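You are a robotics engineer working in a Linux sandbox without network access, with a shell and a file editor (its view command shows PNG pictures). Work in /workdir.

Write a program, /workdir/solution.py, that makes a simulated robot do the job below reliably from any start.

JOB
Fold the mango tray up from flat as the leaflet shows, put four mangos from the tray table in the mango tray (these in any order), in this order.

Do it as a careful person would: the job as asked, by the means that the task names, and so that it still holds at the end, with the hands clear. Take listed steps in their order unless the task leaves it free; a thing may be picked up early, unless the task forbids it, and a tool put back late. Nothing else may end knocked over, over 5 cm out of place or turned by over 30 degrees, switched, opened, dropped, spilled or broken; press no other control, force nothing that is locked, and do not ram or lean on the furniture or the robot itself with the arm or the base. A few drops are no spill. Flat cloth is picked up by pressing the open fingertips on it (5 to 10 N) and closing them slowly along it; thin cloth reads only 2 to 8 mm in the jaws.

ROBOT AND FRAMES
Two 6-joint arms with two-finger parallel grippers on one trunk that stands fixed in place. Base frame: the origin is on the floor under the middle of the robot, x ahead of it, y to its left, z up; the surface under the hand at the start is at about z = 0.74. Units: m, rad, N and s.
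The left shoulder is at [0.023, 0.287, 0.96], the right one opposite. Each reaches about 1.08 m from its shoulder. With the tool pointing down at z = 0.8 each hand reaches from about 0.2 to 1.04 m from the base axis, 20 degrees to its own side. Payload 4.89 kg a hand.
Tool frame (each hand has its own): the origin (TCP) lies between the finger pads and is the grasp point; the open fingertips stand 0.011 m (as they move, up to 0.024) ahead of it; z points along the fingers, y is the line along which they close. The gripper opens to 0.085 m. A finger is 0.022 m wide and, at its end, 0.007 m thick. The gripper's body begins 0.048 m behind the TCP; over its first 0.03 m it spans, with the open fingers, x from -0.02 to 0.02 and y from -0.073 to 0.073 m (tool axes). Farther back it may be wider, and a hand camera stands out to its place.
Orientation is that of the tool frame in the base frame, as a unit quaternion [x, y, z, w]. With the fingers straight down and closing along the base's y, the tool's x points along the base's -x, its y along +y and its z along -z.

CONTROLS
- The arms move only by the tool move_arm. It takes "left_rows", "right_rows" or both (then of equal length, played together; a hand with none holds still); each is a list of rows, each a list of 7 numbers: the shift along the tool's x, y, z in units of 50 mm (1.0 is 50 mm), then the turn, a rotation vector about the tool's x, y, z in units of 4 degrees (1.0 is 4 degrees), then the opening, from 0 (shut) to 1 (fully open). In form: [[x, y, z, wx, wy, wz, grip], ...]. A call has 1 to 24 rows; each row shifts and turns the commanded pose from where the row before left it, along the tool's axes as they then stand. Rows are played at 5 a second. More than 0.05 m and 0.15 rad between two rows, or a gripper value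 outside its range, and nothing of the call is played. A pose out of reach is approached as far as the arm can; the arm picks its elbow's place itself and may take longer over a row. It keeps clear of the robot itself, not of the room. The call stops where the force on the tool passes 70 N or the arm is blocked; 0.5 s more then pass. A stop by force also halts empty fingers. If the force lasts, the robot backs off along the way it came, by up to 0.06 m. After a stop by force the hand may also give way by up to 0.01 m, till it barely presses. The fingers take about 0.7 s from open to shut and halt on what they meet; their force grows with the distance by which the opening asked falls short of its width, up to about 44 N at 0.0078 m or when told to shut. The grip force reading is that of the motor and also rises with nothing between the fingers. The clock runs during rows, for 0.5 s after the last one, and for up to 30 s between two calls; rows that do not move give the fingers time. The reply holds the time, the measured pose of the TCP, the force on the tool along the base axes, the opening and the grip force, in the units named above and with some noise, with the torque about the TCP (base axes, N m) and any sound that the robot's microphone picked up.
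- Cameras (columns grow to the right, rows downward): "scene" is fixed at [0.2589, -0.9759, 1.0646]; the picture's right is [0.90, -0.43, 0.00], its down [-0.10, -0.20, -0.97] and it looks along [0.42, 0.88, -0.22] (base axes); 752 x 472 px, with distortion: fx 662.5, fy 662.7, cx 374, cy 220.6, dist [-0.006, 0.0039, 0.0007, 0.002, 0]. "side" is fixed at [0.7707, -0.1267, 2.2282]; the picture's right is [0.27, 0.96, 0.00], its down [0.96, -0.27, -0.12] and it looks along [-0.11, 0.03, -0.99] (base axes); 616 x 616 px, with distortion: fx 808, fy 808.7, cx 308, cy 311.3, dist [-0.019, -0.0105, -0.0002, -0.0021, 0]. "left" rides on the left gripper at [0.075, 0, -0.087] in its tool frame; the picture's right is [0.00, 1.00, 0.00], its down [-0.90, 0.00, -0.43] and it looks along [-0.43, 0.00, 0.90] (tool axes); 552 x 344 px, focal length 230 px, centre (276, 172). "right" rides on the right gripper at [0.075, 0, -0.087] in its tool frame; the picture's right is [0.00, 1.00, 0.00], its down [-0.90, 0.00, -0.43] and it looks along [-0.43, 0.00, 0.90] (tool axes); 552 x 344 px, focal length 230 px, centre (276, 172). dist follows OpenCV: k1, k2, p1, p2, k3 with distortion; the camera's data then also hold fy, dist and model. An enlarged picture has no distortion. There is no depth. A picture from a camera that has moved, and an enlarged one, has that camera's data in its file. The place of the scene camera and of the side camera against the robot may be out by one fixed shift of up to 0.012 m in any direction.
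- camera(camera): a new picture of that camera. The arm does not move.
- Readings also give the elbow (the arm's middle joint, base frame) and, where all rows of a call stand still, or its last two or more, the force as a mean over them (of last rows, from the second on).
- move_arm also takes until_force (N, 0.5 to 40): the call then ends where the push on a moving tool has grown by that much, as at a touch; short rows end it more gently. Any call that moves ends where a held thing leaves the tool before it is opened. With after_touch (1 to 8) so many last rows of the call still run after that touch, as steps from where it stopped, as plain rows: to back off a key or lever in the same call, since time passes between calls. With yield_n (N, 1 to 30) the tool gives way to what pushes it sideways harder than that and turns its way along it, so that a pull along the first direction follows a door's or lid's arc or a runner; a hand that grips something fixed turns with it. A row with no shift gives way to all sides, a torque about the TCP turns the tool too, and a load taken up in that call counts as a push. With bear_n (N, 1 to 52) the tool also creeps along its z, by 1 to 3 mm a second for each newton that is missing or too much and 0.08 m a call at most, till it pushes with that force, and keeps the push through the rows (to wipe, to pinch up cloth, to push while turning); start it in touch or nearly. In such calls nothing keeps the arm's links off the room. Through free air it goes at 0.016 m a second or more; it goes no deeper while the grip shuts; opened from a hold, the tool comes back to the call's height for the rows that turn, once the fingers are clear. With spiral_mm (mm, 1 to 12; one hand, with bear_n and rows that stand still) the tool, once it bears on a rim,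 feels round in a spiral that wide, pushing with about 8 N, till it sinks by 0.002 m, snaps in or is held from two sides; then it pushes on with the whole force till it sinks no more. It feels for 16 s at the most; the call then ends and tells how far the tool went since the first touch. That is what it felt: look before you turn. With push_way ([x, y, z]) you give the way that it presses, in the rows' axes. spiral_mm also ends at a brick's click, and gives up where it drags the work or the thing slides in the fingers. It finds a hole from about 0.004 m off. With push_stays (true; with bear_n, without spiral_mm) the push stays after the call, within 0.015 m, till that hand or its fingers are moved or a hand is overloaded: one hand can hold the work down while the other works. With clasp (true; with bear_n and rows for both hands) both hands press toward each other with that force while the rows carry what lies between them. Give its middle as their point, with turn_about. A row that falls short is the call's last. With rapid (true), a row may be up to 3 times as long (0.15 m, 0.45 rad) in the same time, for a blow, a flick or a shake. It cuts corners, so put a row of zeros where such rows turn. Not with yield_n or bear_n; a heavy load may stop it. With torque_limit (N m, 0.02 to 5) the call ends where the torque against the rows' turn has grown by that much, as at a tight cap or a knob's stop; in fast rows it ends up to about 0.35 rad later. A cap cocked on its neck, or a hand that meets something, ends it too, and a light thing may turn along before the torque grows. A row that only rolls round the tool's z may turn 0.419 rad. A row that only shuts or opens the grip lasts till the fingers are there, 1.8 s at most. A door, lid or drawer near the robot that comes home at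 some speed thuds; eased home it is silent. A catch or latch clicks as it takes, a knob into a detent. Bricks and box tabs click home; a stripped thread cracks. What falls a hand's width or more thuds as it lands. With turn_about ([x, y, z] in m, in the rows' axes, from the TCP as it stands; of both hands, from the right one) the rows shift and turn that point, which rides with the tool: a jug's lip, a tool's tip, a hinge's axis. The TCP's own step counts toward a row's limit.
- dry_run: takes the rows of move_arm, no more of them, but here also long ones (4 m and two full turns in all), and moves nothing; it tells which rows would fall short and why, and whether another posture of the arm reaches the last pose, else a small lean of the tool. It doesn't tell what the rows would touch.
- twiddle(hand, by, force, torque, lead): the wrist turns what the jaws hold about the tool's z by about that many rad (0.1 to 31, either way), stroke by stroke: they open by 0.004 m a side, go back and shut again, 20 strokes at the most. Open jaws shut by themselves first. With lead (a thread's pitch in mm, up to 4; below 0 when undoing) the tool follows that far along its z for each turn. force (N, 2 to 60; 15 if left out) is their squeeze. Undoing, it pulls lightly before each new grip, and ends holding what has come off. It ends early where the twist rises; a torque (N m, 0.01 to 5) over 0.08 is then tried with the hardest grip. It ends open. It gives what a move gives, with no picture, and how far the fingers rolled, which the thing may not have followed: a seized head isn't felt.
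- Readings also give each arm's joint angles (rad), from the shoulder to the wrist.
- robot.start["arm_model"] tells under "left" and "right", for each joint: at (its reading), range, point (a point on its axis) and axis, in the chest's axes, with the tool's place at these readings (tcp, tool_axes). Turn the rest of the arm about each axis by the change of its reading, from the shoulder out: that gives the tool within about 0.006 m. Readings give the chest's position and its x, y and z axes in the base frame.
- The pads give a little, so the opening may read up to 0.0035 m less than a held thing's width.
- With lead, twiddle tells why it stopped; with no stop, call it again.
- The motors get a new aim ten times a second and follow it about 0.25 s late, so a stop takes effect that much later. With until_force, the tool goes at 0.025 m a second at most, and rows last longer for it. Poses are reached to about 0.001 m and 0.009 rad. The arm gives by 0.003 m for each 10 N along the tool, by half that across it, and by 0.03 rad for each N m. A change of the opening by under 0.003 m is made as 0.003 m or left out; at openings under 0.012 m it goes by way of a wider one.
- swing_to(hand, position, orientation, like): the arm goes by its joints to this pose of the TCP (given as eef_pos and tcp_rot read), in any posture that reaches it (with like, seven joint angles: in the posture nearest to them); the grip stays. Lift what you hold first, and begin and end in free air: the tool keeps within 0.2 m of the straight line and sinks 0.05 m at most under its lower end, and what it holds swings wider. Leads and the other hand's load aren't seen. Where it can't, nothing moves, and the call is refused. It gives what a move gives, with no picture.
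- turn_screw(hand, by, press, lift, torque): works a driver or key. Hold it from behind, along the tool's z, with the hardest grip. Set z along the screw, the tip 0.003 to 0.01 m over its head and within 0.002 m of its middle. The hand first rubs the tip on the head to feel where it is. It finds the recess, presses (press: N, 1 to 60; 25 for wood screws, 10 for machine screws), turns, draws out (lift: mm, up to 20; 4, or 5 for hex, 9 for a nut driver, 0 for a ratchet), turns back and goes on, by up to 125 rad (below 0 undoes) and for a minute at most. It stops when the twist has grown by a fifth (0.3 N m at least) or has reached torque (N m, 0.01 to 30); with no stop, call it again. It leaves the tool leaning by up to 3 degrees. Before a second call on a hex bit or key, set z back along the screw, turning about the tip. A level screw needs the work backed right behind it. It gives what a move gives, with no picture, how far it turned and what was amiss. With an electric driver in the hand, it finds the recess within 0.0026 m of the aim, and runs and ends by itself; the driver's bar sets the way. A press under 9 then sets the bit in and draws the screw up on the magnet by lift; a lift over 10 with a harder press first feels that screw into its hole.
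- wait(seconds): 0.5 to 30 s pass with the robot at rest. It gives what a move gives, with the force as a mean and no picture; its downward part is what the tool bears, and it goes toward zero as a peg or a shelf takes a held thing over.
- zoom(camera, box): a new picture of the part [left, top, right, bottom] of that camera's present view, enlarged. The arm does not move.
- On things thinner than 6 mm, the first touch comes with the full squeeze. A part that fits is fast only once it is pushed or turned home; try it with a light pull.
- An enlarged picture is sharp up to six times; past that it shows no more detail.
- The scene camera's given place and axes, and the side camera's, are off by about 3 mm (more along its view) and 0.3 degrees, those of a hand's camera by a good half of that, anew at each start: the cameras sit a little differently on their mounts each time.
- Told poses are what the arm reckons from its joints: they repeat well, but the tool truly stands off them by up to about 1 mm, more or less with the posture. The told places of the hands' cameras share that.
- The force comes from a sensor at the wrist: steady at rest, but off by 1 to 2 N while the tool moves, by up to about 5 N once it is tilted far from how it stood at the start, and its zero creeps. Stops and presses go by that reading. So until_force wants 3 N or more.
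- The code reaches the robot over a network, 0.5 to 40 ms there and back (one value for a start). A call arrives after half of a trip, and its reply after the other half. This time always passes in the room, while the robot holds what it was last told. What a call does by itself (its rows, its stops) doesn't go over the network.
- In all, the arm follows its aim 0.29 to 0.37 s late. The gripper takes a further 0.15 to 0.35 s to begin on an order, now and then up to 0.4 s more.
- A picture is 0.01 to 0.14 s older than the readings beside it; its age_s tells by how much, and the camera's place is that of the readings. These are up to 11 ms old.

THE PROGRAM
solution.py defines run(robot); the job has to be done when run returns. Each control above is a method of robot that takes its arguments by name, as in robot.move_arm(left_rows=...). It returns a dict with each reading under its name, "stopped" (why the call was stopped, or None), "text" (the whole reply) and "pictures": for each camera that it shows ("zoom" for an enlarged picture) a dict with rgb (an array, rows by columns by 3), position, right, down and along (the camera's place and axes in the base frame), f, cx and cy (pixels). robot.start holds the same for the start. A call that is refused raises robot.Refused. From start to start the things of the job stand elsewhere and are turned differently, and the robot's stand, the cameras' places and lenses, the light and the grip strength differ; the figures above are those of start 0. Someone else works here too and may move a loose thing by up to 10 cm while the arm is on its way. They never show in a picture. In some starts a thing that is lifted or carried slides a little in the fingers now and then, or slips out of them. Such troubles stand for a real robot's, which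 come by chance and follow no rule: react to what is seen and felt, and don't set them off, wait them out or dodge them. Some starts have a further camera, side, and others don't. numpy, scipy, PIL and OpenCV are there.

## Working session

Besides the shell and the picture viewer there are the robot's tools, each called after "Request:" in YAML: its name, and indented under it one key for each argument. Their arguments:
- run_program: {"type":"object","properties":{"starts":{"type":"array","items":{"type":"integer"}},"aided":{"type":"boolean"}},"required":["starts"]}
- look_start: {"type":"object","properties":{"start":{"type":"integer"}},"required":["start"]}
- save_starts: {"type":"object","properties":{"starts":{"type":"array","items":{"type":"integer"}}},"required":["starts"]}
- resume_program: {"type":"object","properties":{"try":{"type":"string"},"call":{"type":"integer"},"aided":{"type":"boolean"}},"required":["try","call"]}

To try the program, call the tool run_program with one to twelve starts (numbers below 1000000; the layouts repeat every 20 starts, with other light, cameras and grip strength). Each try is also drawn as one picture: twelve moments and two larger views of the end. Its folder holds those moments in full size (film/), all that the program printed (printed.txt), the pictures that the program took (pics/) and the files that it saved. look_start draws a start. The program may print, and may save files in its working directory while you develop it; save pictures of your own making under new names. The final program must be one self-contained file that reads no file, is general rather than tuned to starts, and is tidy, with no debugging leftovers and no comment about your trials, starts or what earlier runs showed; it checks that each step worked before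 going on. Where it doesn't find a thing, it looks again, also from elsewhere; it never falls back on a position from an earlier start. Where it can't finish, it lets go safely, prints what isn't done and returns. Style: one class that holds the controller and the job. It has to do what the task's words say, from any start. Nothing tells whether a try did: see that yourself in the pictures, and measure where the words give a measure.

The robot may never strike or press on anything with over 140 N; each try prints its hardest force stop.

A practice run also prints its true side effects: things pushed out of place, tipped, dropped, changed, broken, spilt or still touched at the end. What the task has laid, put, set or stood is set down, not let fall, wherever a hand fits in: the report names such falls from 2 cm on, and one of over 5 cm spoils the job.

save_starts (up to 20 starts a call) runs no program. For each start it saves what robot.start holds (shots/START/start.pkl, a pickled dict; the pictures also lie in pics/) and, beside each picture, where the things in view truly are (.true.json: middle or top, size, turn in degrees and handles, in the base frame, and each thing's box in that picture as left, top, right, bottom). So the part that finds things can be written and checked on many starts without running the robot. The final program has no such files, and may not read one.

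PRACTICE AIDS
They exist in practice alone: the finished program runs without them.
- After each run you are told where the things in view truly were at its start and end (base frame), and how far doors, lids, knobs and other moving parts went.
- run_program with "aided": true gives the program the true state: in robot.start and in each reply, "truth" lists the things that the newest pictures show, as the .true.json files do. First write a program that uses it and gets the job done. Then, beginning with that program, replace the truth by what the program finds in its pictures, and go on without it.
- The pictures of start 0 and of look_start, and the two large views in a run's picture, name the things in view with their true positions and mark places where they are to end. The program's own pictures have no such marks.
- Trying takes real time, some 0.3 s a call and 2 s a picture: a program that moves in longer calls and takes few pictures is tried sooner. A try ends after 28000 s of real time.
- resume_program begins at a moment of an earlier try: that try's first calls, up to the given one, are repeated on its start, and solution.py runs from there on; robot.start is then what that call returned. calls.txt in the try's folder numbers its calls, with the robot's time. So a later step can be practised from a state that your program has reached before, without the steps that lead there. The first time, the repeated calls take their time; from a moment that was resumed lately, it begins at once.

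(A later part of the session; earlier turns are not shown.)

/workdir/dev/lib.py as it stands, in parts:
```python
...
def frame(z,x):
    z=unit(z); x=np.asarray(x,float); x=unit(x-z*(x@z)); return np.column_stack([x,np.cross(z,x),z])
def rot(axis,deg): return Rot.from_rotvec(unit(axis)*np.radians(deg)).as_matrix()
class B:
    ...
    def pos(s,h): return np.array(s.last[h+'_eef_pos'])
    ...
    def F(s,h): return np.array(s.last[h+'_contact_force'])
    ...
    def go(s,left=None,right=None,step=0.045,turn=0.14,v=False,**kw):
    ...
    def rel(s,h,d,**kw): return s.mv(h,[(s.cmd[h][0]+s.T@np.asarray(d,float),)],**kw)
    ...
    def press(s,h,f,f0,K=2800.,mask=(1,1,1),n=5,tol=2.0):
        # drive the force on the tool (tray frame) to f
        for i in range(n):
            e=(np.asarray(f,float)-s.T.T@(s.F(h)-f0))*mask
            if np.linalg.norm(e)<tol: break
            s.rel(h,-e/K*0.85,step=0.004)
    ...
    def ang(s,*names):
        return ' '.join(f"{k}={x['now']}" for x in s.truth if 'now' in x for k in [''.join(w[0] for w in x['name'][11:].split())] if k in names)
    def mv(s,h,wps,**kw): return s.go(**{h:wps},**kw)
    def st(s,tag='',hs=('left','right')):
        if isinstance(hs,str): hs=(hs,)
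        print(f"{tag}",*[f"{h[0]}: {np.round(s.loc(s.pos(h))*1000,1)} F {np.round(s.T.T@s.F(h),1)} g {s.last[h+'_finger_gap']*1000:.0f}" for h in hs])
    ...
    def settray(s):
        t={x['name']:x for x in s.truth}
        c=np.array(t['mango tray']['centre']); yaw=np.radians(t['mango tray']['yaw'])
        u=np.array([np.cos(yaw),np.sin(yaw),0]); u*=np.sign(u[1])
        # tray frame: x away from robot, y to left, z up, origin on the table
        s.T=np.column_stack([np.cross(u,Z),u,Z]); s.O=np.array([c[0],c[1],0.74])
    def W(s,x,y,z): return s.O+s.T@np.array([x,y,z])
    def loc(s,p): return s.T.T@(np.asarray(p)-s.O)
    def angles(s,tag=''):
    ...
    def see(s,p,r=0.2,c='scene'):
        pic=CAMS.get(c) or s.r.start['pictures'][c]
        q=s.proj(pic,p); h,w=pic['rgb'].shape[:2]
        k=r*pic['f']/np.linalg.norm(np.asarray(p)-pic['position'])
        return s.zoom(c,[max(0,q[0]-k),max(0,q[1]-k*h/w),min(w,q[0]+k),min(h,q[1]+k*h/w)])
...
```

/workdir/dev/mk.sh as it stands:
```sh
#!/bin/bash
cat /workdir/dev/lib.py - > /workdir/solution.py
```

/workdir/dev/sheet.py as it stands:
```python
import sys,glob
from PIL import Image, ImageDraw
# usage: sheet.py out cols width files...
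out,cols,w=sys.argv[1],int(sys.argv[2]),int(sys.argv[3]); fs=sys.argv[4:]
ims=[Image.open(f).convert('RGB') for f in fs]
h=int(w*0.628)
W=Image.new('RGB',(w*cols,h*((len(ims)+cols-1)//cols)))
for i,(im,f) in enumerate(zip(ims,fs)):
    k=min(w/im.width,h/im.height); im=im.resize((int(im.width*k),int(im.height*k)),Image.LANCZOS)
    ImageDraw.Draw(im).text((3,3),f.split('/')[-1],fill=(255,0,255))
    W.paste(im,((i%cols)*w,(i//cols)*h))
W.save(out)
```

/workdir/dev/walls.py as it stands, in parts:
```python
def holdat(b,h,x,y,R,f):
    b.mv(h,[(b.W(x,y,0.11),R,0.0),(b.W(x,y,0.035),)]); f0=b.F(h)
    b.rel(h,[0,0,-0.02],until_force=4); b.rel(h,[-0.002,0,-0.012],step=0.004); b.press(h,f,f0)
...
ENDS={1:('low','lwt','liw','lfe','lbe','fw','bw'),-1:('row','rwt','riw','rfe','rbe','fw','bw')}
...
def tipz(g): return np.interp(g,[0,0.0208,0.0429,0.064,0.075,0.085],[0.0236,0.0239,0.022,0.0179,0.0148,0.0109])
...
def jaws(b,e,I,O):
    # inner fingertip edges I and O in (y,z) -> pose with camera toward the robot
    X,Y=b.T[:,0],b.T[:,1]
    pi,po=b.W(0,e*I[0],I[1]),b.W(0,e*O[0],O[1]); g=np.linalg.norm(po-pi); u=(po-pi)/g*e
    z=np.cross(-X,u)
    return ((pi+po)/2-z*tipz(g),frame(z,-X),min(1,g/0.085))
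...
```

View /workdir/pics/s.png

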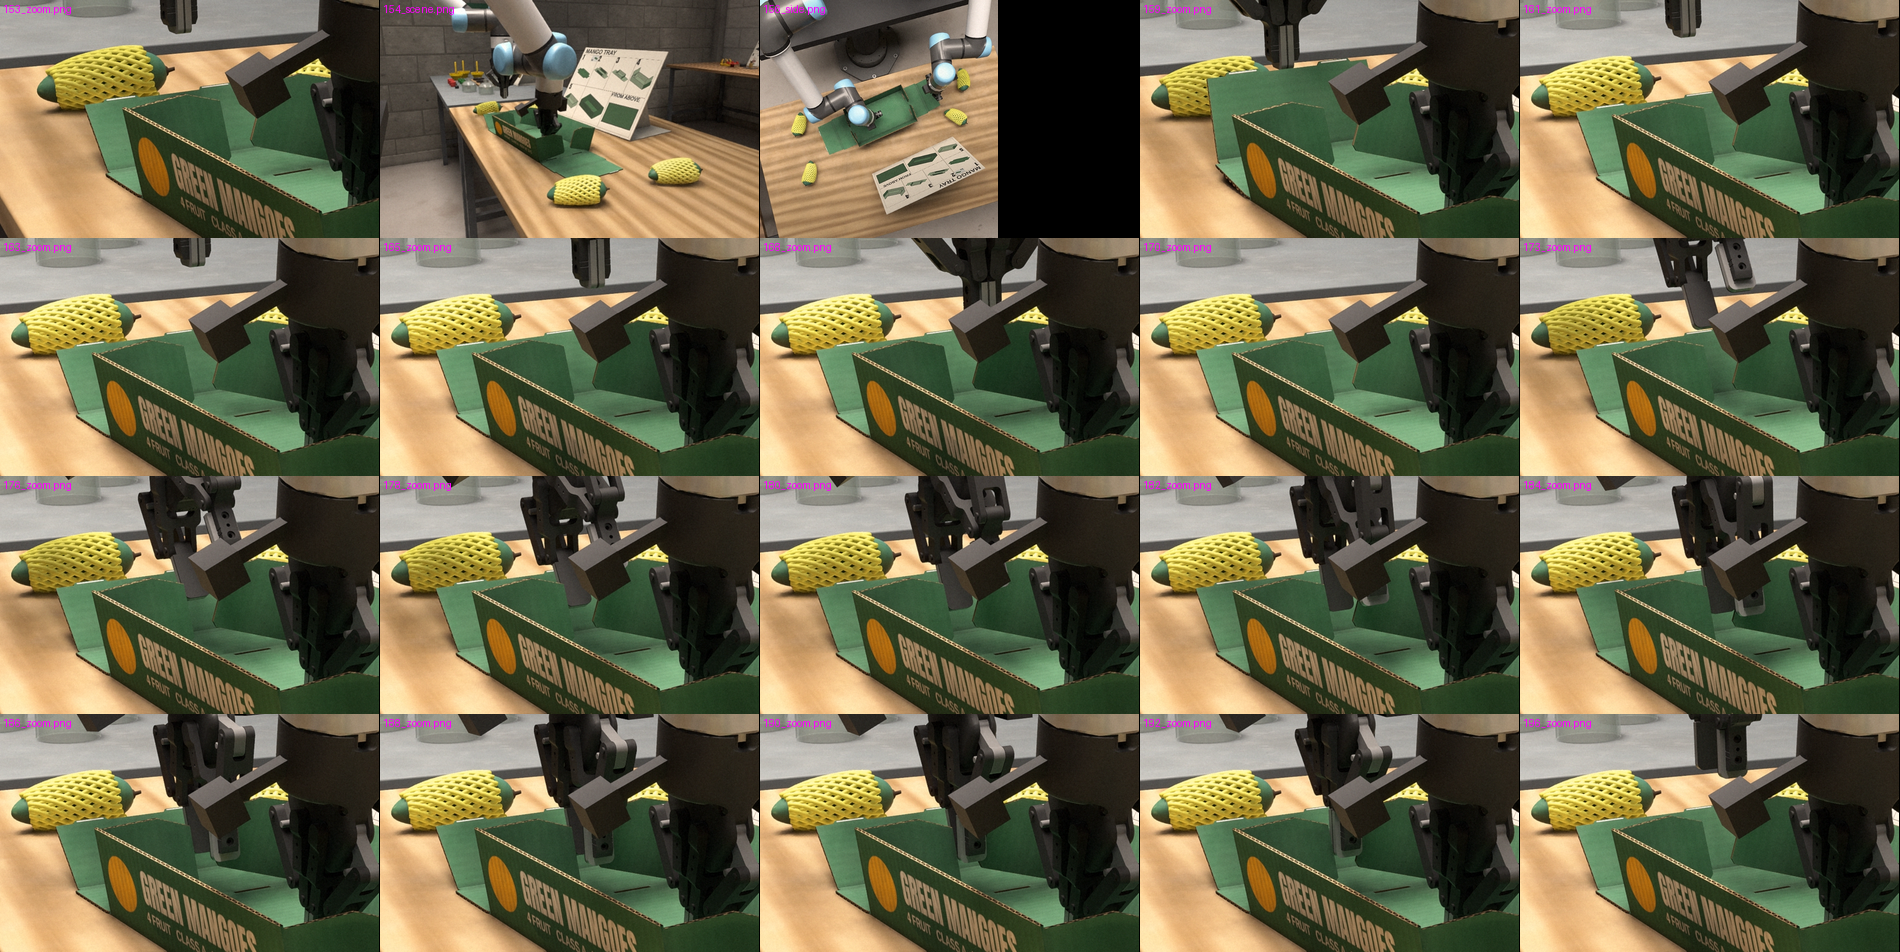

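```bash
cd /workdir && sed -n '85,126p' runs/015_start0/calls.txt | cut -c1-150; cat runs/015_start0/printed.txt | tail -20
```

```text
85 142.7 s move_arm
86 142.7 s camera
87 144.6 s move_arm
88 145.8 s move_arm
89 147.5 s move_arm
90 148.8 s move_arm
91 150.3 s move_arm
92 151.2 s move_arm
93 152.0 s move_arm
94 152.9 s move_arm
95 158.4 s move_arm
96 163.2 s move_arm
97 163.2 s camera
98 168.7 s move_arm
99 172.8 s move_arm
100 172.8 s camera
101 174.8 s move_arm
102 174.9 s zoom
103 178.9 s move_arm
104 181.0 s move_arm
105 182.5 s move_arm
106 183.8 s move_arm
107 185.1 s move_arm
108 186.5 s move_arm
109 187.6 s move_arm
110 188.5 s move_arm
111 189.9 s move_arm
112 190.8 s move_arm
113 192.3 s move_arm
114 192.3 s zoom
115 193.8 s move_arm
116 193.8 s zoom
117 195.3 s move_arm
118 195.3 s zoom
119 196.8 s move_arm
120 196.8 s zoom
121 198.3 s move_arm
122 198.3 s zoom
123 200.3 s move_arm
124 200.3 s zoom
lfe=86.4 fw=83.2
lbe=86.8 bw=82.5
rfe=86.0 fw=80.2
rbe=84.1 bw=71.9
 bw 72; fw 80; lbe 87(w72); lfe 86(w80); low 0; rbe 84(w73); rfe 86(w79); riw -0; row 0; rwt -0; tray [-1.  0.  1.] yaw -82.0 tilt 0
edge l: [ -0.8 302.   23.5] F [-1.8  9.4  1.5] g 0
preload l: [ -0.8 301.9  23.6] F [-1.  13.8  3.5] g 0
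liw=7.2 lwt=6.9 low=-0.0 l: [ -0.7 299.8  41. ] F [-1.4 13.4  2.2] g 0
liw=17.0 lwt=13.7 low=-0.0 l: [ -0.7 292.2  59.5] F [-1.4 16.7  6.6] g 0
liw=38.8 lwt=9.9 low=-0.1 l: [ -0.6 279.7  74.9] F [-3.6 13.6 11.9] g 0
liw=58.3 lwt=7.5 low=-0.1 l: [ -0.8 263.3  86. ] F [-2.2  7.6 12.3] g 0
liw=77.8 lwt=4.9 low=-0.1 l: [ -0.4 244.7  91.2] F [-4.5  2.7 12.9] g 0
 bw 72; fw 80; lbe 87(w71); lfe 86(w82); liw 37; low 0; lwt 0; rbe 84(w71); rfe 86(w81); row 0; tray [0. 0. 1.] yaw -82.0 tilt 0
```

```bash
cd /workdir && cat >> dev/walls.py <<'EOF'
def raise2(b,h,o,e,look=True):
    b.settray(); X,Y=b.T[:,0],b.T[:,1]; Rd=frame(-Z,-X); R=frame(-Z,e*Y)
    b.go(**{h:[(b.W(0,e*0.31,0.13),R,0.0)],o:[(b.W(0,-e*0.04,0.13),rot(X,e*10)@Rd,0.0)]})
    b.mv(h,[(b.W(0,e*0.31,0.035),)]); f0=b.F(h)
    b.rel(h,[0,0,-0.02],until_force=3); z0=b.loc(b.pos(h))[2]-0.0003
    holdat(b,o,0,-e*0.04,rot(X,e*10)@Rd,[0,-e*3,35])
    b.mv(h,[(b.W(0,e*0.300,z0),)],step=0.003); b.st('edge',h)
    b.press(h,[0,e*11,2],f0,mask=(0,1,1),n=6); b.st('preload',h)
    c=b.loc(b.cmd[h][0])
    def tip(a,f):
        a,f=np.radians(a),np.radians(f)
        return (b.W(0,c[1]+e*(0.07*np.cos(a)+0.074*np.cos(a+f)-0.144),z0+0.07*np.sin(a)+0.074*np.sin(a+f)),)
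    P=lambda y,z:(b.W(0,e*(y+0.011),z+0.0236),)
    for wp in ([tip(1,3),tip(2,6),tip(4,11),tip(6,16)],[tip(9,22),tip(12,27),tip(16,32)],[tip(20,35),tip(25,38),tip(30,40)],[P(0.21,0.1)],[P(0.18,0.092)],[P(0.15,0.082)],[P(0.13,0.082)],[P(0.10,0.082)]):
        b.mv(h,wp,step=0.01)
        if look: b.see(b.W(0,e*0.18,0.06),0.15); b.st(b.ang(*ENDS[e]),h)
    b.mv(h,[P(0.15,0.09),P(0.22,0.1),P(0.22,0.16)],step=0.015); b.see(b.W(0,e*0.18,0.06),0.15); b.angles()
EOF
(cat dev/walls.py; cat <<'EOF'
def run(robot):
    b=B(robot); b.settray()
    raise2(b,'left','right',1)
EOF
) | dev/mk.sh
```

```text
(no output)
```

Request:
resume_program:
  try: "015_start0"
  call: 102
  aided: true

```text
start 0: the program ran to its end; ended at 207 s after 31 calls; force stops 0; side effects: shop tray is still touched; picture: runs/017_start0/film.png
truly, at the start (base frame, m): mango tray middle [0.588, -0.069, 0.741], turned -82.0 degrees; mango middle [0.523, -0.443, 0.765], turned -27.0 degrees; mango tray inside top [0.592, -0.069, 0.743], turned -82.0 degrees; mango middle [0.756, -0.453, 0.765], turned -27.0 degrees; mango middle [0.686, 0.275, 0.765], turned 43.0 degrees; mango middle [0.528, 0.361, 0.765], turned -14.0 degrees; mango tray left outer wall middle [0.563, 0.112, 0.741], turned to 0.0 degrees (shut 90.0, open 0.0); mango tray left wall top middle [0.557, 0.149, 0.741], turned to 0.0 degrees (shut 90.0, open 0.0); mango tray left back ear middle [0.672, 0.124, 0.741], turned to 0.0 degrees (shut 90.0, open 0.0); mango tray left inner wall middle [0.552, 0.186, 0.741], turned to 0.0 degrees (shut 90.0, open 0.0); mango tray right inner wall middle [0.625, -0.325, 0.741], turned to 0.0 degrees (shut 90.0, open 0.0); mango tray right wall top middle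 [0.619, -0.288, 0.741], turned to 0.0 degrees (shut 90.0, open 0.0); mango tray right outer wall middle [0.614, -0.251, 0.741], turned to 0.0 degrees (shut 90.0, open 0.0); mango tray left front ear middle [0.454, 0.093, 0.741], turned to 0.0 degrees (shut 90.0, open 0.0); mango tray right back ear middle [0.722, -0.232, 0.741], turned to 0.0 degrees (shut 90.0, open 0.0); mango tray right front ear middle [0.505, -0.263, 0.741], turned to 0.0 degrees (shut 90.0, open 0.0)
truly, at the end (base frame, m): mango tray middle [0.587, -0.07, 0.741], turned -82.0 degrees; mango middle [0.523, -0.443, 0.765], turned -27.0 degrees; mango tray inside top [0.59, -0.069, 0.743], turned -82.0 degrees; mango middle [0.756, -0.453, 0.765], turned -27.0 degrees; mango middle [0.686, 0.275, 0.765], turned 43.0 degrees; mango middle [0.528, 0.361, 0.765], turned -14.0 degrees; mango tray front wall middle [0.505, -0.081, 0.776], turned to 80.2 degrees (shut 90.0, open 0.0); mango tray back wall middle [0.673, -0.057, 0.774], turned to 71.9 degrees (shut 90.0, open 0.0); mango tray right front ear middle [0.56, -0.222, 0.78], turned to 86.0 degrees (shut 90.0, open 0.0); mango tray right back ear middle [0.66, -0.209, 0.784], turned to 84.0 degrees (shut 90.0, open 0.0); mango tray right outer wall middle [0.612, -0.251, 0.742], turned to 0.0 degrees (shut 90.0, open 0.0); mango tray left back ear middle [0.619, 0.083, 0.784], turned to 86.7 degrees (shut 90.0, open 0.0); mango tray left front ear middle [0.519, 0.07, 0.78], turned to 86.3 degrees (shut 90.0, open 0.0); mango tray right wall top middle [0.617, -0.288, 0.742], turned to -0.0 degrees (shut 90.0, open 0.0); mango tray left wall top middle [0.556, 0.149, 0.742], turned to 4.0 degrees (shut 90.0, open 0.0); mango tray left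 inner wall middle [0.551, 0.186, 0.744], turned to -1.6 degrees (shut 90.0, open 0.0)
truly, parts that move: mango tray left outer wall turns from 90 (shut) to 0 (open) degrees: 0 at the start, 0 to 2.1 on the way, 0.2 at the end; mango tray left wall top turns from 90 (shut) to 0 (open) degrees: 0 at the start, 0 to 12.7 on the way, 4 at the end; mango tray left back ear turns from 90 (shut) to 0 (open) degrees: 0 at the start, -32.9 to 146.2 on the way, 86.7 at the end; mango tray left inner wall turns from 90 (shut) to 0 (open) degrees: 0 at the start, -1.6 to 12.5 on the way, -1.6 at the end; mango tray right inner wall turns from 90 (shut) to 0 (open) degrees: 0 at the start, 0 to 0 on the way, -0 at the end; mango tray right wall top turns from 90 (shut) to 0 (open) degrees: 0 at the start, 0 to 0 on the way, -0 at the end; mango tray right outer wall turns from 90 (shut) to 0 (open) degrees: 0 at the start, 0 to 0 on the way, 0 at the end; mango tray left front ear turns from 90 (shut) to 0 (open) degrees: 0 at the start, -37.1 to 157.7 on the way, 86.3 at the end
edge l: [ -0.5 302.2  23.6] F [-1.   5.4  2.9] g 0
preload l: [ -0.6 302.   23.6] F [-2.3 11.2  4.3] g 0
liw=12.5 lwt=12.7 fw=80.2 bw=71.9 low=2.1 lfe=86.3 lbe=86.7 l: [ -0.6 294.7  58.5] F [0.1 6.7 1.5] g 0
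fw=80.2 liw=-1.6 bw=71.9 lwt=4.0 low=0.2 lfe=86.3 lbe=86.7 l: [ -0.6 271.4  97.8] F [-0.5 -0.2  0.2] g 0
fw=80.2 bw=71.9 liw=-1.6 lwt=4.0 lfe=86.3 lbe=86.7 low=0.2 l: [ -0.7 240.2 127.8] F [-0.  -0.3  1. ] g 0
fw=80.2 bw=71.9 lfe=86.3 lbe=86.7 lwt=4.0 liw=-1.6 low=0.2 l: [ -1.3 220.6 123.7] F [ 0.2 -0.2  1.4] g 0
fw=80.2 bw=71.9 lfe=86.3 lbe=86.7 low=0.2 lwt=4.0 liw=-1.6 l: [ -0.7 190.7 115.6] F [0.7 0.1 1. ] g 0
lfe=86.3 lbe=86.7 fw=80.2 bw=71.9 low=0.2 lwt=4.0 liw=-1.6 l: [ -0.9 161.  105.5] F [0.3 0.6 1.2] g 0
lfe=86.3 lbe=86.7 fw=80.2 bw=71.9 low=0.2 lwt=4.0 liw=-1.6 l: [ -0.8 141.  106.4] F [-0.4  0.1  0.3] g 0
lfe=86.3 lbe=86.7 fw=80.2 bw=71.9 low=0.2 lwt=4.0 liw=-1.6 l: [ -0.9 110.4 106. ] F [-0.5  0.8  0.3] g 0
 bw 72; fw 80; lbe 87(w71); lfe 86(w82); liw -2; lwt 4; rbe 84(w71); rfe 86(w81); row 0; rwt -0; tray [ 1. -0.  1.] yaw -82.0 tilt 0
```

```bash
cd /workdir && cat >> dev/walls.py <<'EOF'
def lean(b,e,I,a,g):
    X,Y=b.T[:,0],b.T[:,1]; t=np.radians(a); u=e*Y*np.cos(t)-Z*np.sin(t); z=-e*Y*np.sin(t)-Z*np.cos(t)
    return (b.W(0,e*I[0],I[1])+u*g/2-z*tipz(g),frame(z,-X),g/0.085)
def stage1(b,h,o,e,top=64):
    b.settray(); X,Y=b.T[:,0],b.T[:,1]; Rd=frame(-Z,-X); R=frame(-Z,e*Y)
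    b.go(**{h:[(b.W(0,e*0.31,0.13),R,0.0)],o:[(b.W(0,-e*0.05,0.13),rot(X,e*10)@Rd,0.0)]})
    b.mv(h,[(b.W(0,e*0.31,0.035),)]); f0=b.F(h)
    b.rel(h,[0,0,-0.02],until_force=3); z0=b.loc(b.pos(h))[2]-0.0003
    holdat(b,o,0,-e*0.05,rot(X,e*10)@Rd,[0,-e*5,38])
    b.mv(h,[(b.W(0,e*0.299,z0),)],step=0.003)
    b.press(h,[0,e*15,2],f0,mask=(0,1,1),n=6); b.st('preload',h)
    c=b.loc(b.cmd[h][0]); p=b.loc(b.pos(h))
    L=0.069-abs(c[1]-p[1]); y0=abs(p[1])-0.069
    arc=lambda a,L:(b.W(0,e*(y0+L*np.cos(np.radians(a))),z0+L*np.sin(np.radians(a))),)
    b.mv(h,[arc(a,L) for a in range(4,top+1,4)]+[arc(top,0.075),arc(top,0.1)]); b.see(b.W(0,e*0.22,0.04),0.15); b.angles()
def stage2(b,h,e,look=True):
    L=lambda y,z,a,g:lean(b,e,(y,z),a,g)
    b.mv(h,[L(0.303,0.09,0,0)]); b.mv(h,[L(0.303,0.012,0,0)])
    for wp in ([L(0.288,0.014,5,0),L(0.27,0.036,15,0)],[L(0.248,0.056,25,0)],[L(0.228,0.078,28,0.0)],[L(0.196,0.097,30,0.04)],[L(0.158,0.106,30,0.07)],[L(0.12,0.102,32,0.07)]):
        b.mv(h,wp,step=0.01)
        if look: b.see(b.W(0,e*0.18,0.06),0.15); b.st(b.ang(*ENDS[e]),h)
def roll2(b,h,e,look=True):
    top=lambda a,r=0.05:(0.141+r*np.cos(np.radians(a)),0.073+r*np.sin(np.radians(a)))
    steps=[[lean(b,e,top(145),34,0.07),lean(b,e,top(160),34,0.07)],
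           [jaws(b,e,top(170),(0.150,0.045))],[jaws(b,e,top(185),(0.149,0.042))],[jaws(b,e,top(200),(0.149,0.04))],[jaws(b,e,top(215,0.048),(0.149,0.036))],
           [jaws(b,e,top(230,0.046),(0.149,0.033))],[jaws(b,e,top(245,0.044),(0.149,0.032))],[jaws(b,e,(0.136,0.032),(0.149,0.032))],[jaws(b,e,(0.1435,0.032),(0.1437,0.032))]]
    for wp in steps:
        r=b.mv(h,wp+[(None,)]*2,step=0.012); b.see(b.W(0,e*0.15,0.06),0.15); b.st(b.ang(*ENDS[e]),h)
        for l in r['text'].split('\n'):
            if 'sound' in l or 'click' in l or 'hear' in l: print(l,[k for k in r if 'sound' in k])
    b.mv(h,[(None,None,0.4)]+[(None,)]*3); b.rel(h,[0,0,0.07]); b.see(b.W(0,e*0.15,0.06),0.15); b.angles()
EOF
sed -i "s/return ' '.join(f\"{k}={x\['now'\]}\" for x in s.truth if 'now' in x for k in \[''.join(w\[0\] for w in x\['name'\]\[11:\].split())\] if k in names)/d={''.join(w[0] for w in x['name'][11:].split()):x['now'] for x in s.truth if 'now' in x}; return ' '.join(f'{k}={d[k]:.0f}' for k in names if k in d)/" dev/lib.py && grep -n "def ang(" -A1 dev/lib.py
(cat dev/walls.py; cat <<'EOF'
def run(robot):
    b=B(robot); b.settray()
    stage1(b,'left','right',1); stage2(b,'left',1); roll2(b,'left',1)
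EOF
) | dev/mk.sh
```

```text
63:    def ang(s,*names):
64-        d={''.join(w[0] for w in x['name'][11:].split()):x['now'] for x in s.truth if 'now' in x}; return ' '.join(f'{k}={d[k]:.0f}' for k in names if k in d)
```

Request:
resume_program:
  try: "015_start0"
  call: 102
  aided: true

```text
start 0: the program ran to its end; ended at 230 s after 52 calls; force stops 0; side effects: shop tray is still touched; picture: runs/018_start0/film.png
truly, at the start (base frame, m): mango tray middle [0.588, -0.069, 0.741], turned -82.0 degrees; mango middle [0.523, -0.443, 0.765], turned -27.0 degrees; mango tray inside top [0.592, -0.069, 0.743], turned -82.0 degrees; mango middle [0.756, -0.453, 0.765], turned -27.0 degrees; mango middle [0.686, 0.275, 0.765], turned 43.0 degrees; mango middle [0.528, 0.361, 0.765], turned -14.0 degrees; mango tray left outer wall middle [0.563, 0.112, 0.741], turned to 0.0 degrees (shut 90.0, open 0.0); mango tray left wall top middle [0.557, 0.149, 0.741], turned to 0.0 degrees (shut 90.0, open 0.0); mango tray left back ear middle [0.672, 0.124, 0.741], turned to 0.0 degrees (shut 90.0, open 0.0); mango tray left inner wall middle [0.552, 0.186, 0.741], turned to 0.0 degrees (shut 90.0, open 0.0); mango tray right inner wall middle [0.625, -0.325, 0.741], turned to 0.0 degrees (shut 90.0, open 0.0); mango tray right wall top middle [0.619, -0.288, 0.741], turned to 0.0 degrees (shut 90.0, open 0.0); mango tray right outer wall middle [0.614, -0.251, 0.741], turned to 0.0 degrees (shut 90.0, open 0.0); mango tray left front ear middle [0.454, 0.093, 0.741], turned to 0.0 degrees (shut 90.0, open 0.0); mango tray right back ear middle [0.722, -0.232, 0.741], turned to 0.0 degrees (shut 90.0, open 0.0); mango tray right front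 ear middle [0.505, -0.263, 0.741], turned to 0.0 degrees (shut 90.0, open 0.0)
truly, at the end (base frame, m): mango tray middle [0.586, -0.065, 0.741], turned -82.0 degrees; mango middle [0.523, -0.443, 0.765], turned -27.0 degrees; mango tray inside top [0.59, -0.065, 0.743], turned -82.0 degrees; mango middle [0.756, -0.453, 0.765], turned -27.0 degrees; mango middle [0.686, 0.275, 0.765], turned 43.0 degrees; mango middle [0.528, 0.361, 0.765], turned -14.0 degrees; mango tray left inner wall middle [0.564, 0.097, 0.821], turned to 69.9 degrees (shut 90.0, open 0.0); mango tray left wall top middle [0.56, 0.124, 0.799], turned to 24.6 degrees (shut 90.0, open 0.0); mango tray front wall middle [0.507, -0.077, 0.776], turned to 83.4 degrees (shut 90.0, open 0.0); mango tray left front ear middle [0.521, 0.074, 0.779], turned to 86.4 degrees (shut 90.0, open 0.0); mango tray left back ear middle [0.613, 0.087, 0.78], turned to 86.8 degrees (shut 90.0, open 0.0); mango tray back wall middle [0.667, -0.054, 0.776], turned to 81.0 degrees (shut 90.0, open 0.0); mango tray left outer wall middle [0.563, 0.103, 0.769], turned to 52.1 degrees (shut 90.0, open 0.0); mango tray right front ear middle [0.562, -0.218, 0.779], turned to 85.7 degrees (shut 90.0, open 0.0); mango tray right back ear middle [0.654, -0.206, 0.78], turned to 83.8 degrees (shut 90.0, open 0.0); mango tray right outer wall middle [0.612, -0.247, 0.742], turned to 0.2 degrees (shut 90.0, open 0.0)
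truly, parts that move: mango tray left outer wall turns from 90 (shut) to 0 (open) degrees: 0 at the start, 0 to 93 on the way, 52.1 at the end; mango tray left wall top turns from 90 (shut) to 0 (open) degrees: 0 at the start, -0.4 to 46.6 on the way, 24.6 at the end; mango tray left back ear turns from 90 (shut) to 0 (open) degrees: 0 at the start, 0 to 99.5 on the way, 86.8 at the end; mango tray left inner wall turns from 90 (shut) to 0 (open) degrees: 0 at the start, 0 to 124 on the way, 69.9 at the end; mango tray right inner wall turns from 90 (shut) to 0 (open) degrees: 0 at the start, 0 to 0 on the way, -0 at the end; mango tray right wall top turns from 90 (shut) to 0 (open) degrees: 0 at the start, 0 to 0 on the way, -0 at the end; mango tray right outer wall turns from 90 (shut) to 0 (open) degrees: 0 at the start, 0 to 0.2 on the way, 0.2 at the end; mango tray left front ear turns from 90 (shut) to 0 (open) degrees: 0 at the start, 0 to 108.1 on the way, 86.4 at the end
preload l: [ -1.  301.9  23.5] F [-3.1 15.3  4. ] g 0
 bw 72; fw 80; lbe 87(w71); lfe 86(w82); liw 24; low 0; lwt -0; rbe 84(w71); rfe 86(w81); row 0; tray [0. 0. 1.] yaw -82.0 tilt 0
low=5 lwt=7 liw=42 lfe=86 lbe=87 fw=80 bw=72 l: [  0.5 276.   58.6] F [-1.7  1.1  1.7] g 0
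low=14 lwt=9 liw=46 lfe=86 lbe=87 fw=80 bw=72 l: [  0.2 258.1  76.7] F [-1.7  0.6  2.9] g 0
low=28 lwt=10 liw=46 lfe=86 lbe=87 fw=80 bw=72 l: [  0.2 239.   97.8] F [0. 0. 2.] g 0
low=48 lwt=9 liw=46 lfe=86 lbe=87 fw=80 bw=72 l: [ -0.2 224.  105.5] F [0.  0.  4.1] g 40
low=68 lwt=9 liw=46 lfe=86 lbe=87 fw=80 bw=72 l: [ -0.2 195.9 102.6] F [-1.   0.5  5.2] g 70
low=90 lwt=9 liw=44 lfe=90 lbe=90 fw=80 bw=72 l: [ -0.2 158.3  96.5] F [-0.4 -0.7  4.8] g 70
low=93 lwt=13 liw=58 lfe=108 lbe=99 fw=80 bw=72 l: [  0.2 132.3  84.5] F [0.2 1.1 6.8] g 70
low=93 lwt=11 liw=68 lfe=108 lbe=100 fw=80 bw=73 l: [  0.1 129.3  79.3] F [-1.   1.6  9.4] g 71
low=93 lwt=6 liw=80 lfe=108 lbe=99 fw=80 bw=73 l: [  0.3 126.3  79.3] F [-4.9 -0.4 22. ] g 66
low=93 lwt=7 liw=86 lfe=106 lbe=99 fw=80 bw=75 l: [  0.2 124.9  80.4] F [-6.9  1.6 34.7] g 60
low=92 lwt=5 liw=91 lfe=103 lbe=98 fw=80 bw=76 l: [  0.3 126.1  82.1] F [-10.6  -0.5  49.2] g 53
low=92 lwt=1 liw=102 lfe=98 lbe=95 fw=80 bw=77 l: [  0.3 126.5  80.7] F [ -8.6 -10.4  51.6] g 51
  stopped: stopped in row 3 (left hand): the held thing left the tool; the commanded pose is now the measured one
low=90 lwt=25 liw=119 lfe=90 lbe=90 fw=81 bw=81 l: [  0.9 135.2  61.1] F [-0.9  1.2  2.7] g 33
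low=90 lwt=36 liw=119 lfe=90 lbe=90 fw=82 bw=82 l: [  0.8 140.6  60.9] F [-0.4 -2.5 12.3] g 25
low=90 lwt=47 liw=124 lfe=90 lbe=90 fw=83 bw=83 l: [  0.8 144.5  59.5] F [-2.9  8.5 19.1] g 14
 bw 81; fw 83; lbe 87(w80); lfe 86(w84); liw 70; low 52; lwt 25; rbe 84(w79); rfe 86(w85); row 0; tray [1. 5. 1.] yaw -82.0 tilt 0
```

```bash
cd /workdir && d=runs/018_start0; python3 dev/sheet.py pics/s.png 4 470 $(ls $d/pics/*zoom.png | tail -16)
```

```text
(no output)
```

View /workdir/pics/s.png

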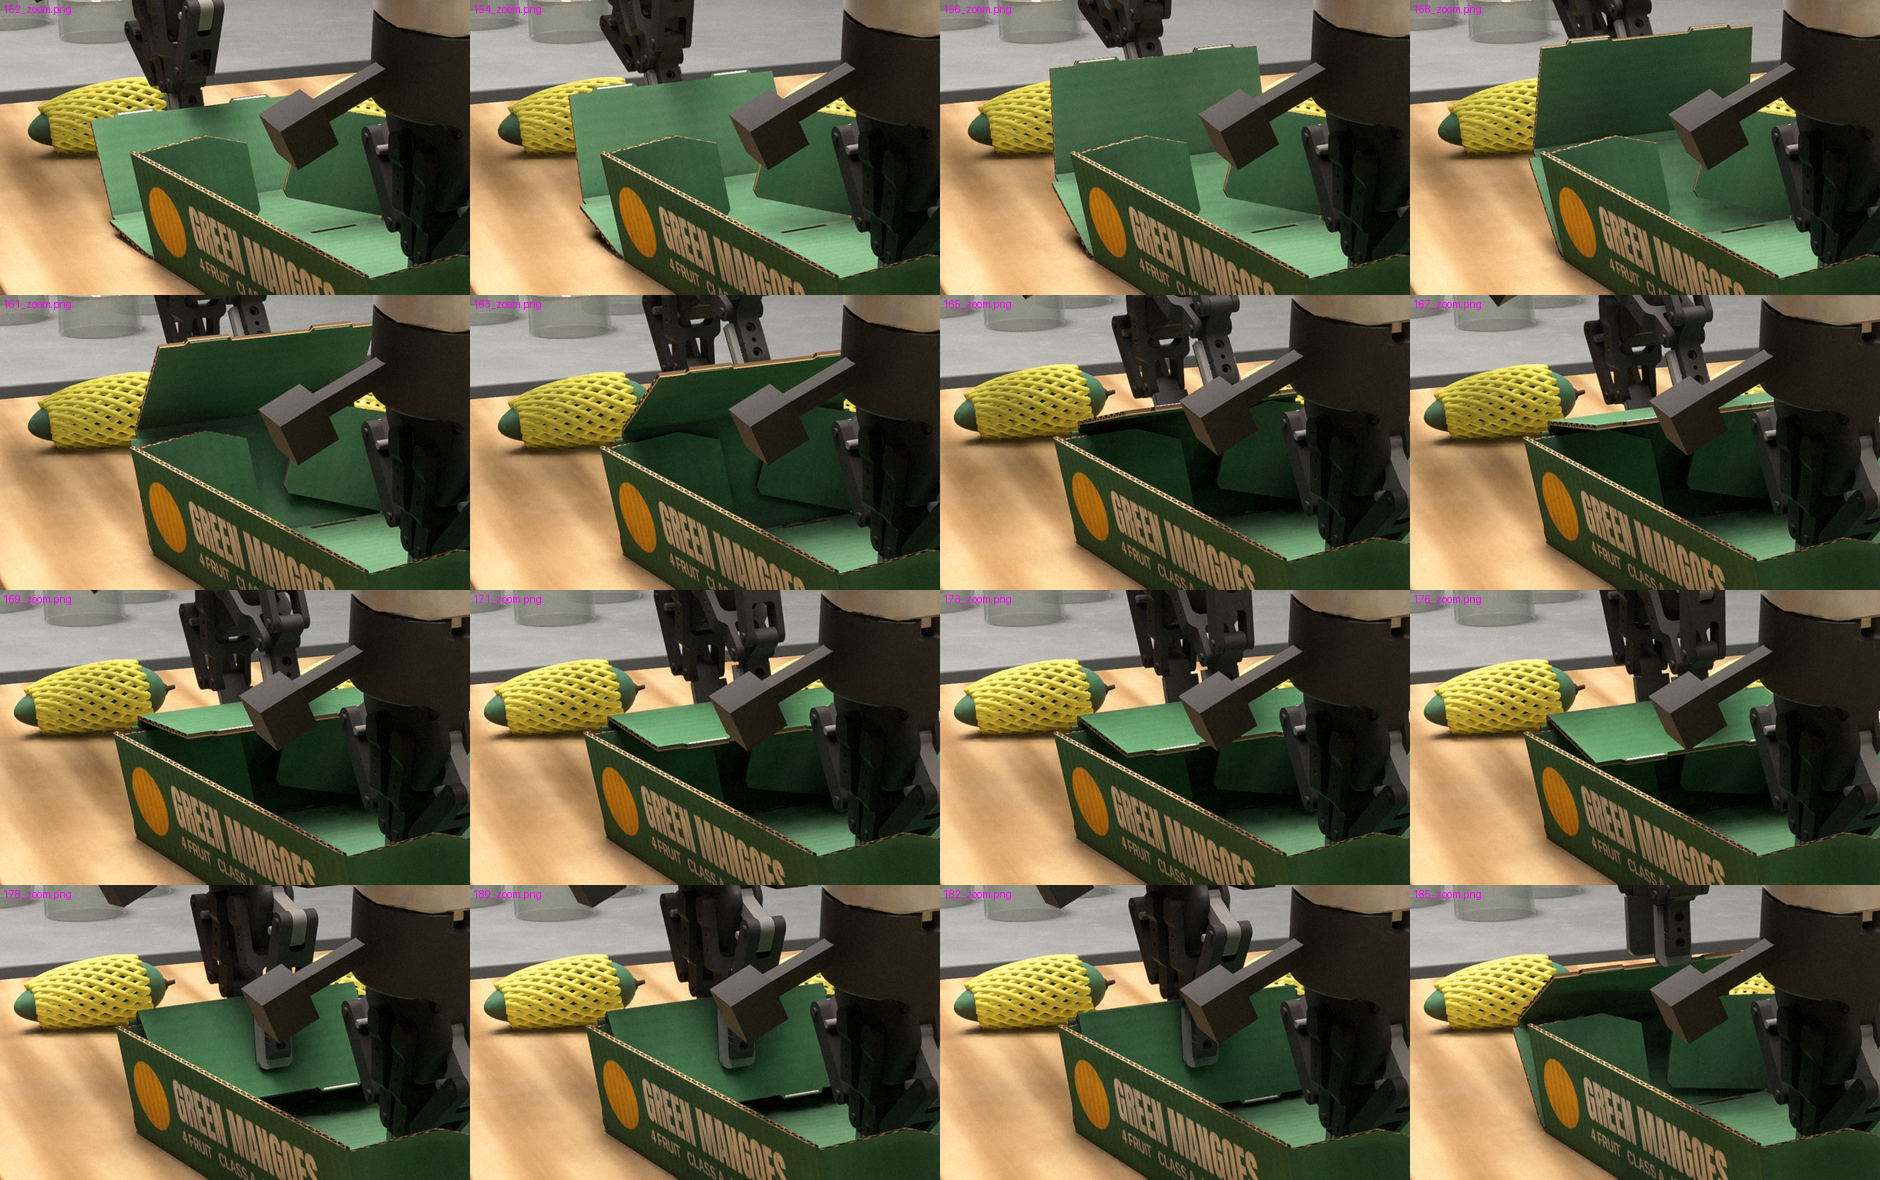

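```bash
cd /workdir && for r in 010 011 012 013 014; do echo == $r; cat runs/${r}_start0/printed.txt | cut -c1-200 | head -60; done; ls runs/013_start0
```

```text
== 010
table l: [-164.8    0.    23.4] F [ 0.  -0.6  1.2] g 0
hold l: [-165.3    0.3   23.7] F [ 0.1 -0.6  0.3] g 0 r: [ 39.4 -30.9  27.9] F [11.1  5.3 45.4] g 0
edge l: [-157.2    0.7   23.4] F [-1.3  0.3  1.9] g 0 r: [ 39.3 -30.9  27.9] F [11.   5.1 45.4] g 0
preload l: [-155.9    0.7   23.6] F [-24.1  -0.6   7.4] g 0 r: [ 39.2 -30.9  27.9] F [12.5  4.8 44.1] g 0
4 fw=0.9 l: [-155.9    0.5   24.8] F [-23.2  -2.1   0.1] g 0
8 fw=4.5 l: [-155.6    0.5   29.1] F [-23.3  -1.8   0. ] g 0
12 fw=7.9 l: [-155.     0.5   33. ] F [-21.5  -2.   -0.4] g 0
16 fw=11.1 l: [-154.3    0.6   36.9] F [-22.   -1.8  -0.3] g 0
20 fw=14.6 l: [-153.2    0.6   41. ] F [-23.9  -0.4  -0.6] g 0
24 fw=18.8 l: [-151.8    0.8   45.9] F [-24.    0.7   1.5] g 0
28 fw=22.7 l: [-150.     0.6   50.3] F [-25.1   0.9   3.9] g 0
32 fw=26.9 l: [-148.1    0.4   54.7] F [-25.2   0.    5.9] g 0
40 fw=35.7 l: [-142.9    0.6   63.8] F [-25.3   3.   11. ] g 0
50 fw=46.6 l: [-134.4    0.5   73.7] F [-23.9   3.7  16.7] g 0
60 fw=59.2 l: [-122.9    0.3   82.9] F [-19.    4.4  20.5] g 0
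70 fw=69.7 l: [-111.8    0.4   88.4] F [-13.6   3.5  21.7] g 0
off l: [-158.     0.1   79.4] F [-0.1  0.   0.1] g 0 r: [ 39.7 -31.2  27.9] F [12.3  4.  45.2] g 0
 bw 0; fw 33; lbe 0(w-1); lfe 0(w34); low 0; rbe 0(w-1); rfe 0(w34); riw -0; row 0; rwt -0; tray [ 1. -1.  1.] yaw -82.0 tilt 0
== 011
hold l: [-164.9    0.    23.8] F [ 0.3 -0.3  0.3] g 0 r: [ 19.2 -20.7  28. ] F [13.5  1.9 46. ] g 0
preload l: [-155.8    0.3   23.8] F [-21.3   0.6   6.8] g 0 r: [ 19.1 -20.8  28. ] F [14.7  2.  45. ] g 0
fw=58.9 l: [-123.3    0.2   82.8] F [-16.2   3.   16.7] g 0
off fw=26.3 l: [-126.2    0.6   90.6] F [-0.1 -0.3 -0.1] g 0
90 fw=90.8 l: [-86.7   0.1  92.8] F [-3.8  7.1 31.6] g 0
  -> fw=55.0
100 fw=99.4 l: [-76.6   0.1  92. ] F [-0.8  6.  29. ] g 0
  -> fw=54.7
105 fw=104.1 l: [-71.2   0.   91. ] F [ 1.4  3.2 25.6] g 0
  -> fw=55.5
110 fw=109.7 l: [-64.7  -0.3  89.4] F [ 3.2  2.6 21.2] g 0
  -> fw=56.1
  later fw=55.6
hold l: [164.8   0.5  24.1] F [-0.6 -0.7  0.4] g 0 r: [-20.1 -20.7  27.9] F [-9.6  0.9 55. ] g 0
  stopped: stopped in row 7 (right hand): the force on the tool passed its limit at 70 N (the readings are from after the stop); the commanded pose is now the measured one
preload l: [158.8   0.4  27.9] F [-0.4 -1.6  0.7] g 0 r: [-19.9 -22.1  28.7] F [-0.4 -1.9  5.2] g 0
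bw=0.8 l: [118.5   0.2  75.5] F [ 0.4 -1.1  0.7] g 0
off bw=0.8 l: [126.9   0.6  90.3] F [-0.3 -0.8  0.4] g 0
106 bw=0.8 l: [72.5  0.5 77.9] F [ 0.9 -0.7  0.3] g 0
  -> bw=0.8
 bw 1; fw 52; lbe -0(w1); low 0; rbe 0(w1); rfe 0(w49); riw -0; row 0; rwt -0; tray [-4. -0.  1.] yaw -81.0 tilt 0
== 012
hold l: [-164.7   -0.3   23.6] F [ 0.2 -0.4  0.1] g 0 r: [ 29.7 -15.2  28.1] F [10.2 -1.8 38.8] g 0
edge l: [-156.3   -0.4   23.6] F [-9.2 -0.3  3.6] g 0 r: [ 29.6 -15.2  28.1] F [10.9 -1.5 38.5] g 0
preload l: [-155.9   -0.4   23.7] F [-22.5  -1.8   4.1] g 0 r: [ 29.6 -15.2  28.1] F [11.  -1.6 37.7] g 0
[0.0079 0.0004 0.0001]
fw=90.1 l: [-88.2  -0.   93.1] F [-4.1  3.4 19.5] g 0
off fw=43.8 l: [-89.6   0.5 103.7] F [ 0.1 -1.3 -0.3] g 0
100 fw=98.9 l: [-80.2  -0.1  80.8] F [-5.2 -0.5  1.5] g 0
  -> fw=49.0
115 fw=114.6 l: [-65.3   0.1  76.8] F [-5.1 -0.5  1.4] g 0
  -> fw=57.5
125 fw=124.7 l: [-56.5   0.1  72.5] F [-4.4  0.4  2.5] g 0
  -> fw=63.7
135 fw=134.2 l: [-49.    0.1  66.7] F [-4.9  0.6  2.6] g 0
  -> fw=69.8
  later fw=69.6
hold l: [163.9   0.2  23.9] F [ 0.3 -0.7  0.3] g 0 r: [-29.2 -15.1  28.2] F [-11.   -1.1  41. ] g 0
edge l: [152.8   0.2  23.1] F [-1.5 -1.1  2.6] g 0 r: [-29.1 -15.1  28.2] F [-10.8  -1.3  40.6] g 0
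preload l: [151.5   0.7  23.5] F [21.6 -2.8  3.2] g 0 r: [-29.1 -15.1  28.2] F [-12.1  -1.2  41.4] g 0
[-0.0075 -0.0007 -0.0033]
bw=89.2 l: [85.7  1.  84.7] F [4.6 1.1 0.7] g 0
off bw=44.1 l: [ 84.    0.  102.1] F [ 0.2 -0.7  0.3] g 0
130 bw=129.5 l: [48.8  0.  68.8] F [ 5.  -0.2  1.5] g 0
  -> bw=66.0
 bw 66; fw 70; lbe 0(w72); low 0; rbe 0(w71); rfe -0(w65); riw -0; row 0; rwt -0; tray [-3.  0.  1.] yaw -82.0 tilt 0
== 013
fw fw=40.5
bw bw=40.3
hold l: [-155.2   50.3  130.1] F [ 0.4 -1.  -0.3] g 0 r: [ 35.  -60.4  25.3] F [ 2.1 -0.2 41. ] g 0
150 fw=145.2 l: [-41.5  50.2  58.7] F [-12.5   4.1  12.2] g 0
  -> fw=74.3
160 fw=152.4 l: [-37.4  49.9  52.5] F [-15.7   3.1  19.6] g 0
  -> fw=81.8
168 fw=161.4 l: [-33.5  49.8  44.1] F [-13.    2.4  20.4] g 0
  -> fw=87.6
hold l: [154.8  50.1 130.6] F [-0.7 -0.7  0.1] g 0 r: [-35.5 -60.3  25.3] F [-2.  -1.4 39.4] g 0
168 bw=152.2 l: [36.6 50.2 52.8] F [ 7.   5.1 28.5] g 0
  -> bw=82.5
 bw 82; fw 88; lbe -33(w83); low 0; rbe -33(w82); rfe -37(w88); riw -0; row 0; rwt -0; tray [0. 0. 2.] yaw -82.0 tilt 0
== 014
20 lfe=22.7 fw=87.5 l: [-71.8 196.5  53.5] F [-0.2 -0.4  0.2] g 0
  -> lfe=4.7 fw=87.5
90 lfe=89.4 fw=88.3 l: [-26.4 157.8  53.9] F [ 0.3 -0.   0.8] g 0
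  -> lfe=43.9 fw=87.8
135 lfe=132.0 fw=85.0 l: [-32.2 119.5  53.4] F [ 0.4 -0.1  1. ] g 0
  -> lfe=67.6 fw=84.9
160 lfe=155.2 fw=83.2 l: [-46.9 103.   53.7] F [ 1.1 -0.2  0.4] g 0
  -> lfe=80.3 fw=83.5
175 lfe=169.7 fw=83.2 l: [-58.7  96.5  54.1] F [ 1.1 -0.8  0.4] g 0
  -> lfe=89.7 fw=83.2
185 lfe=172.0 fw=82.9 l: [-64.   93.9  54.7] F [10.5  1.2  0.6] g 0
  -> lfe=95.4 fw=83.2
 bw 82; fw 83; lbe -33(w87); lfe 95(w78); low 0; lwt -0; rbe -33(w81); rfe -37(w84); row 0; rwt -0; tray [-2.  0.  1.] yaw -81.0 tilt 0
calls.txt
film
film.png
pics
printed.txt
solution.py
```

```bash
cd /workdir && d=runs/013_start0; ls $d/pics | grep png; python3 dev/sheet.py pics/s.png 2 760 $(ls $d/pics/*zoom.png | tail -4)
```

```text
000_left.png
000_right.png
000_scene.png
000_side.png
021_side.png
042_side.png
055_zoom.png
057_side.png
060_zoom.png
062_side.png
065_zoom.png
067_side.png
081_zoom.png
084_side.png
087_zoom.png
```

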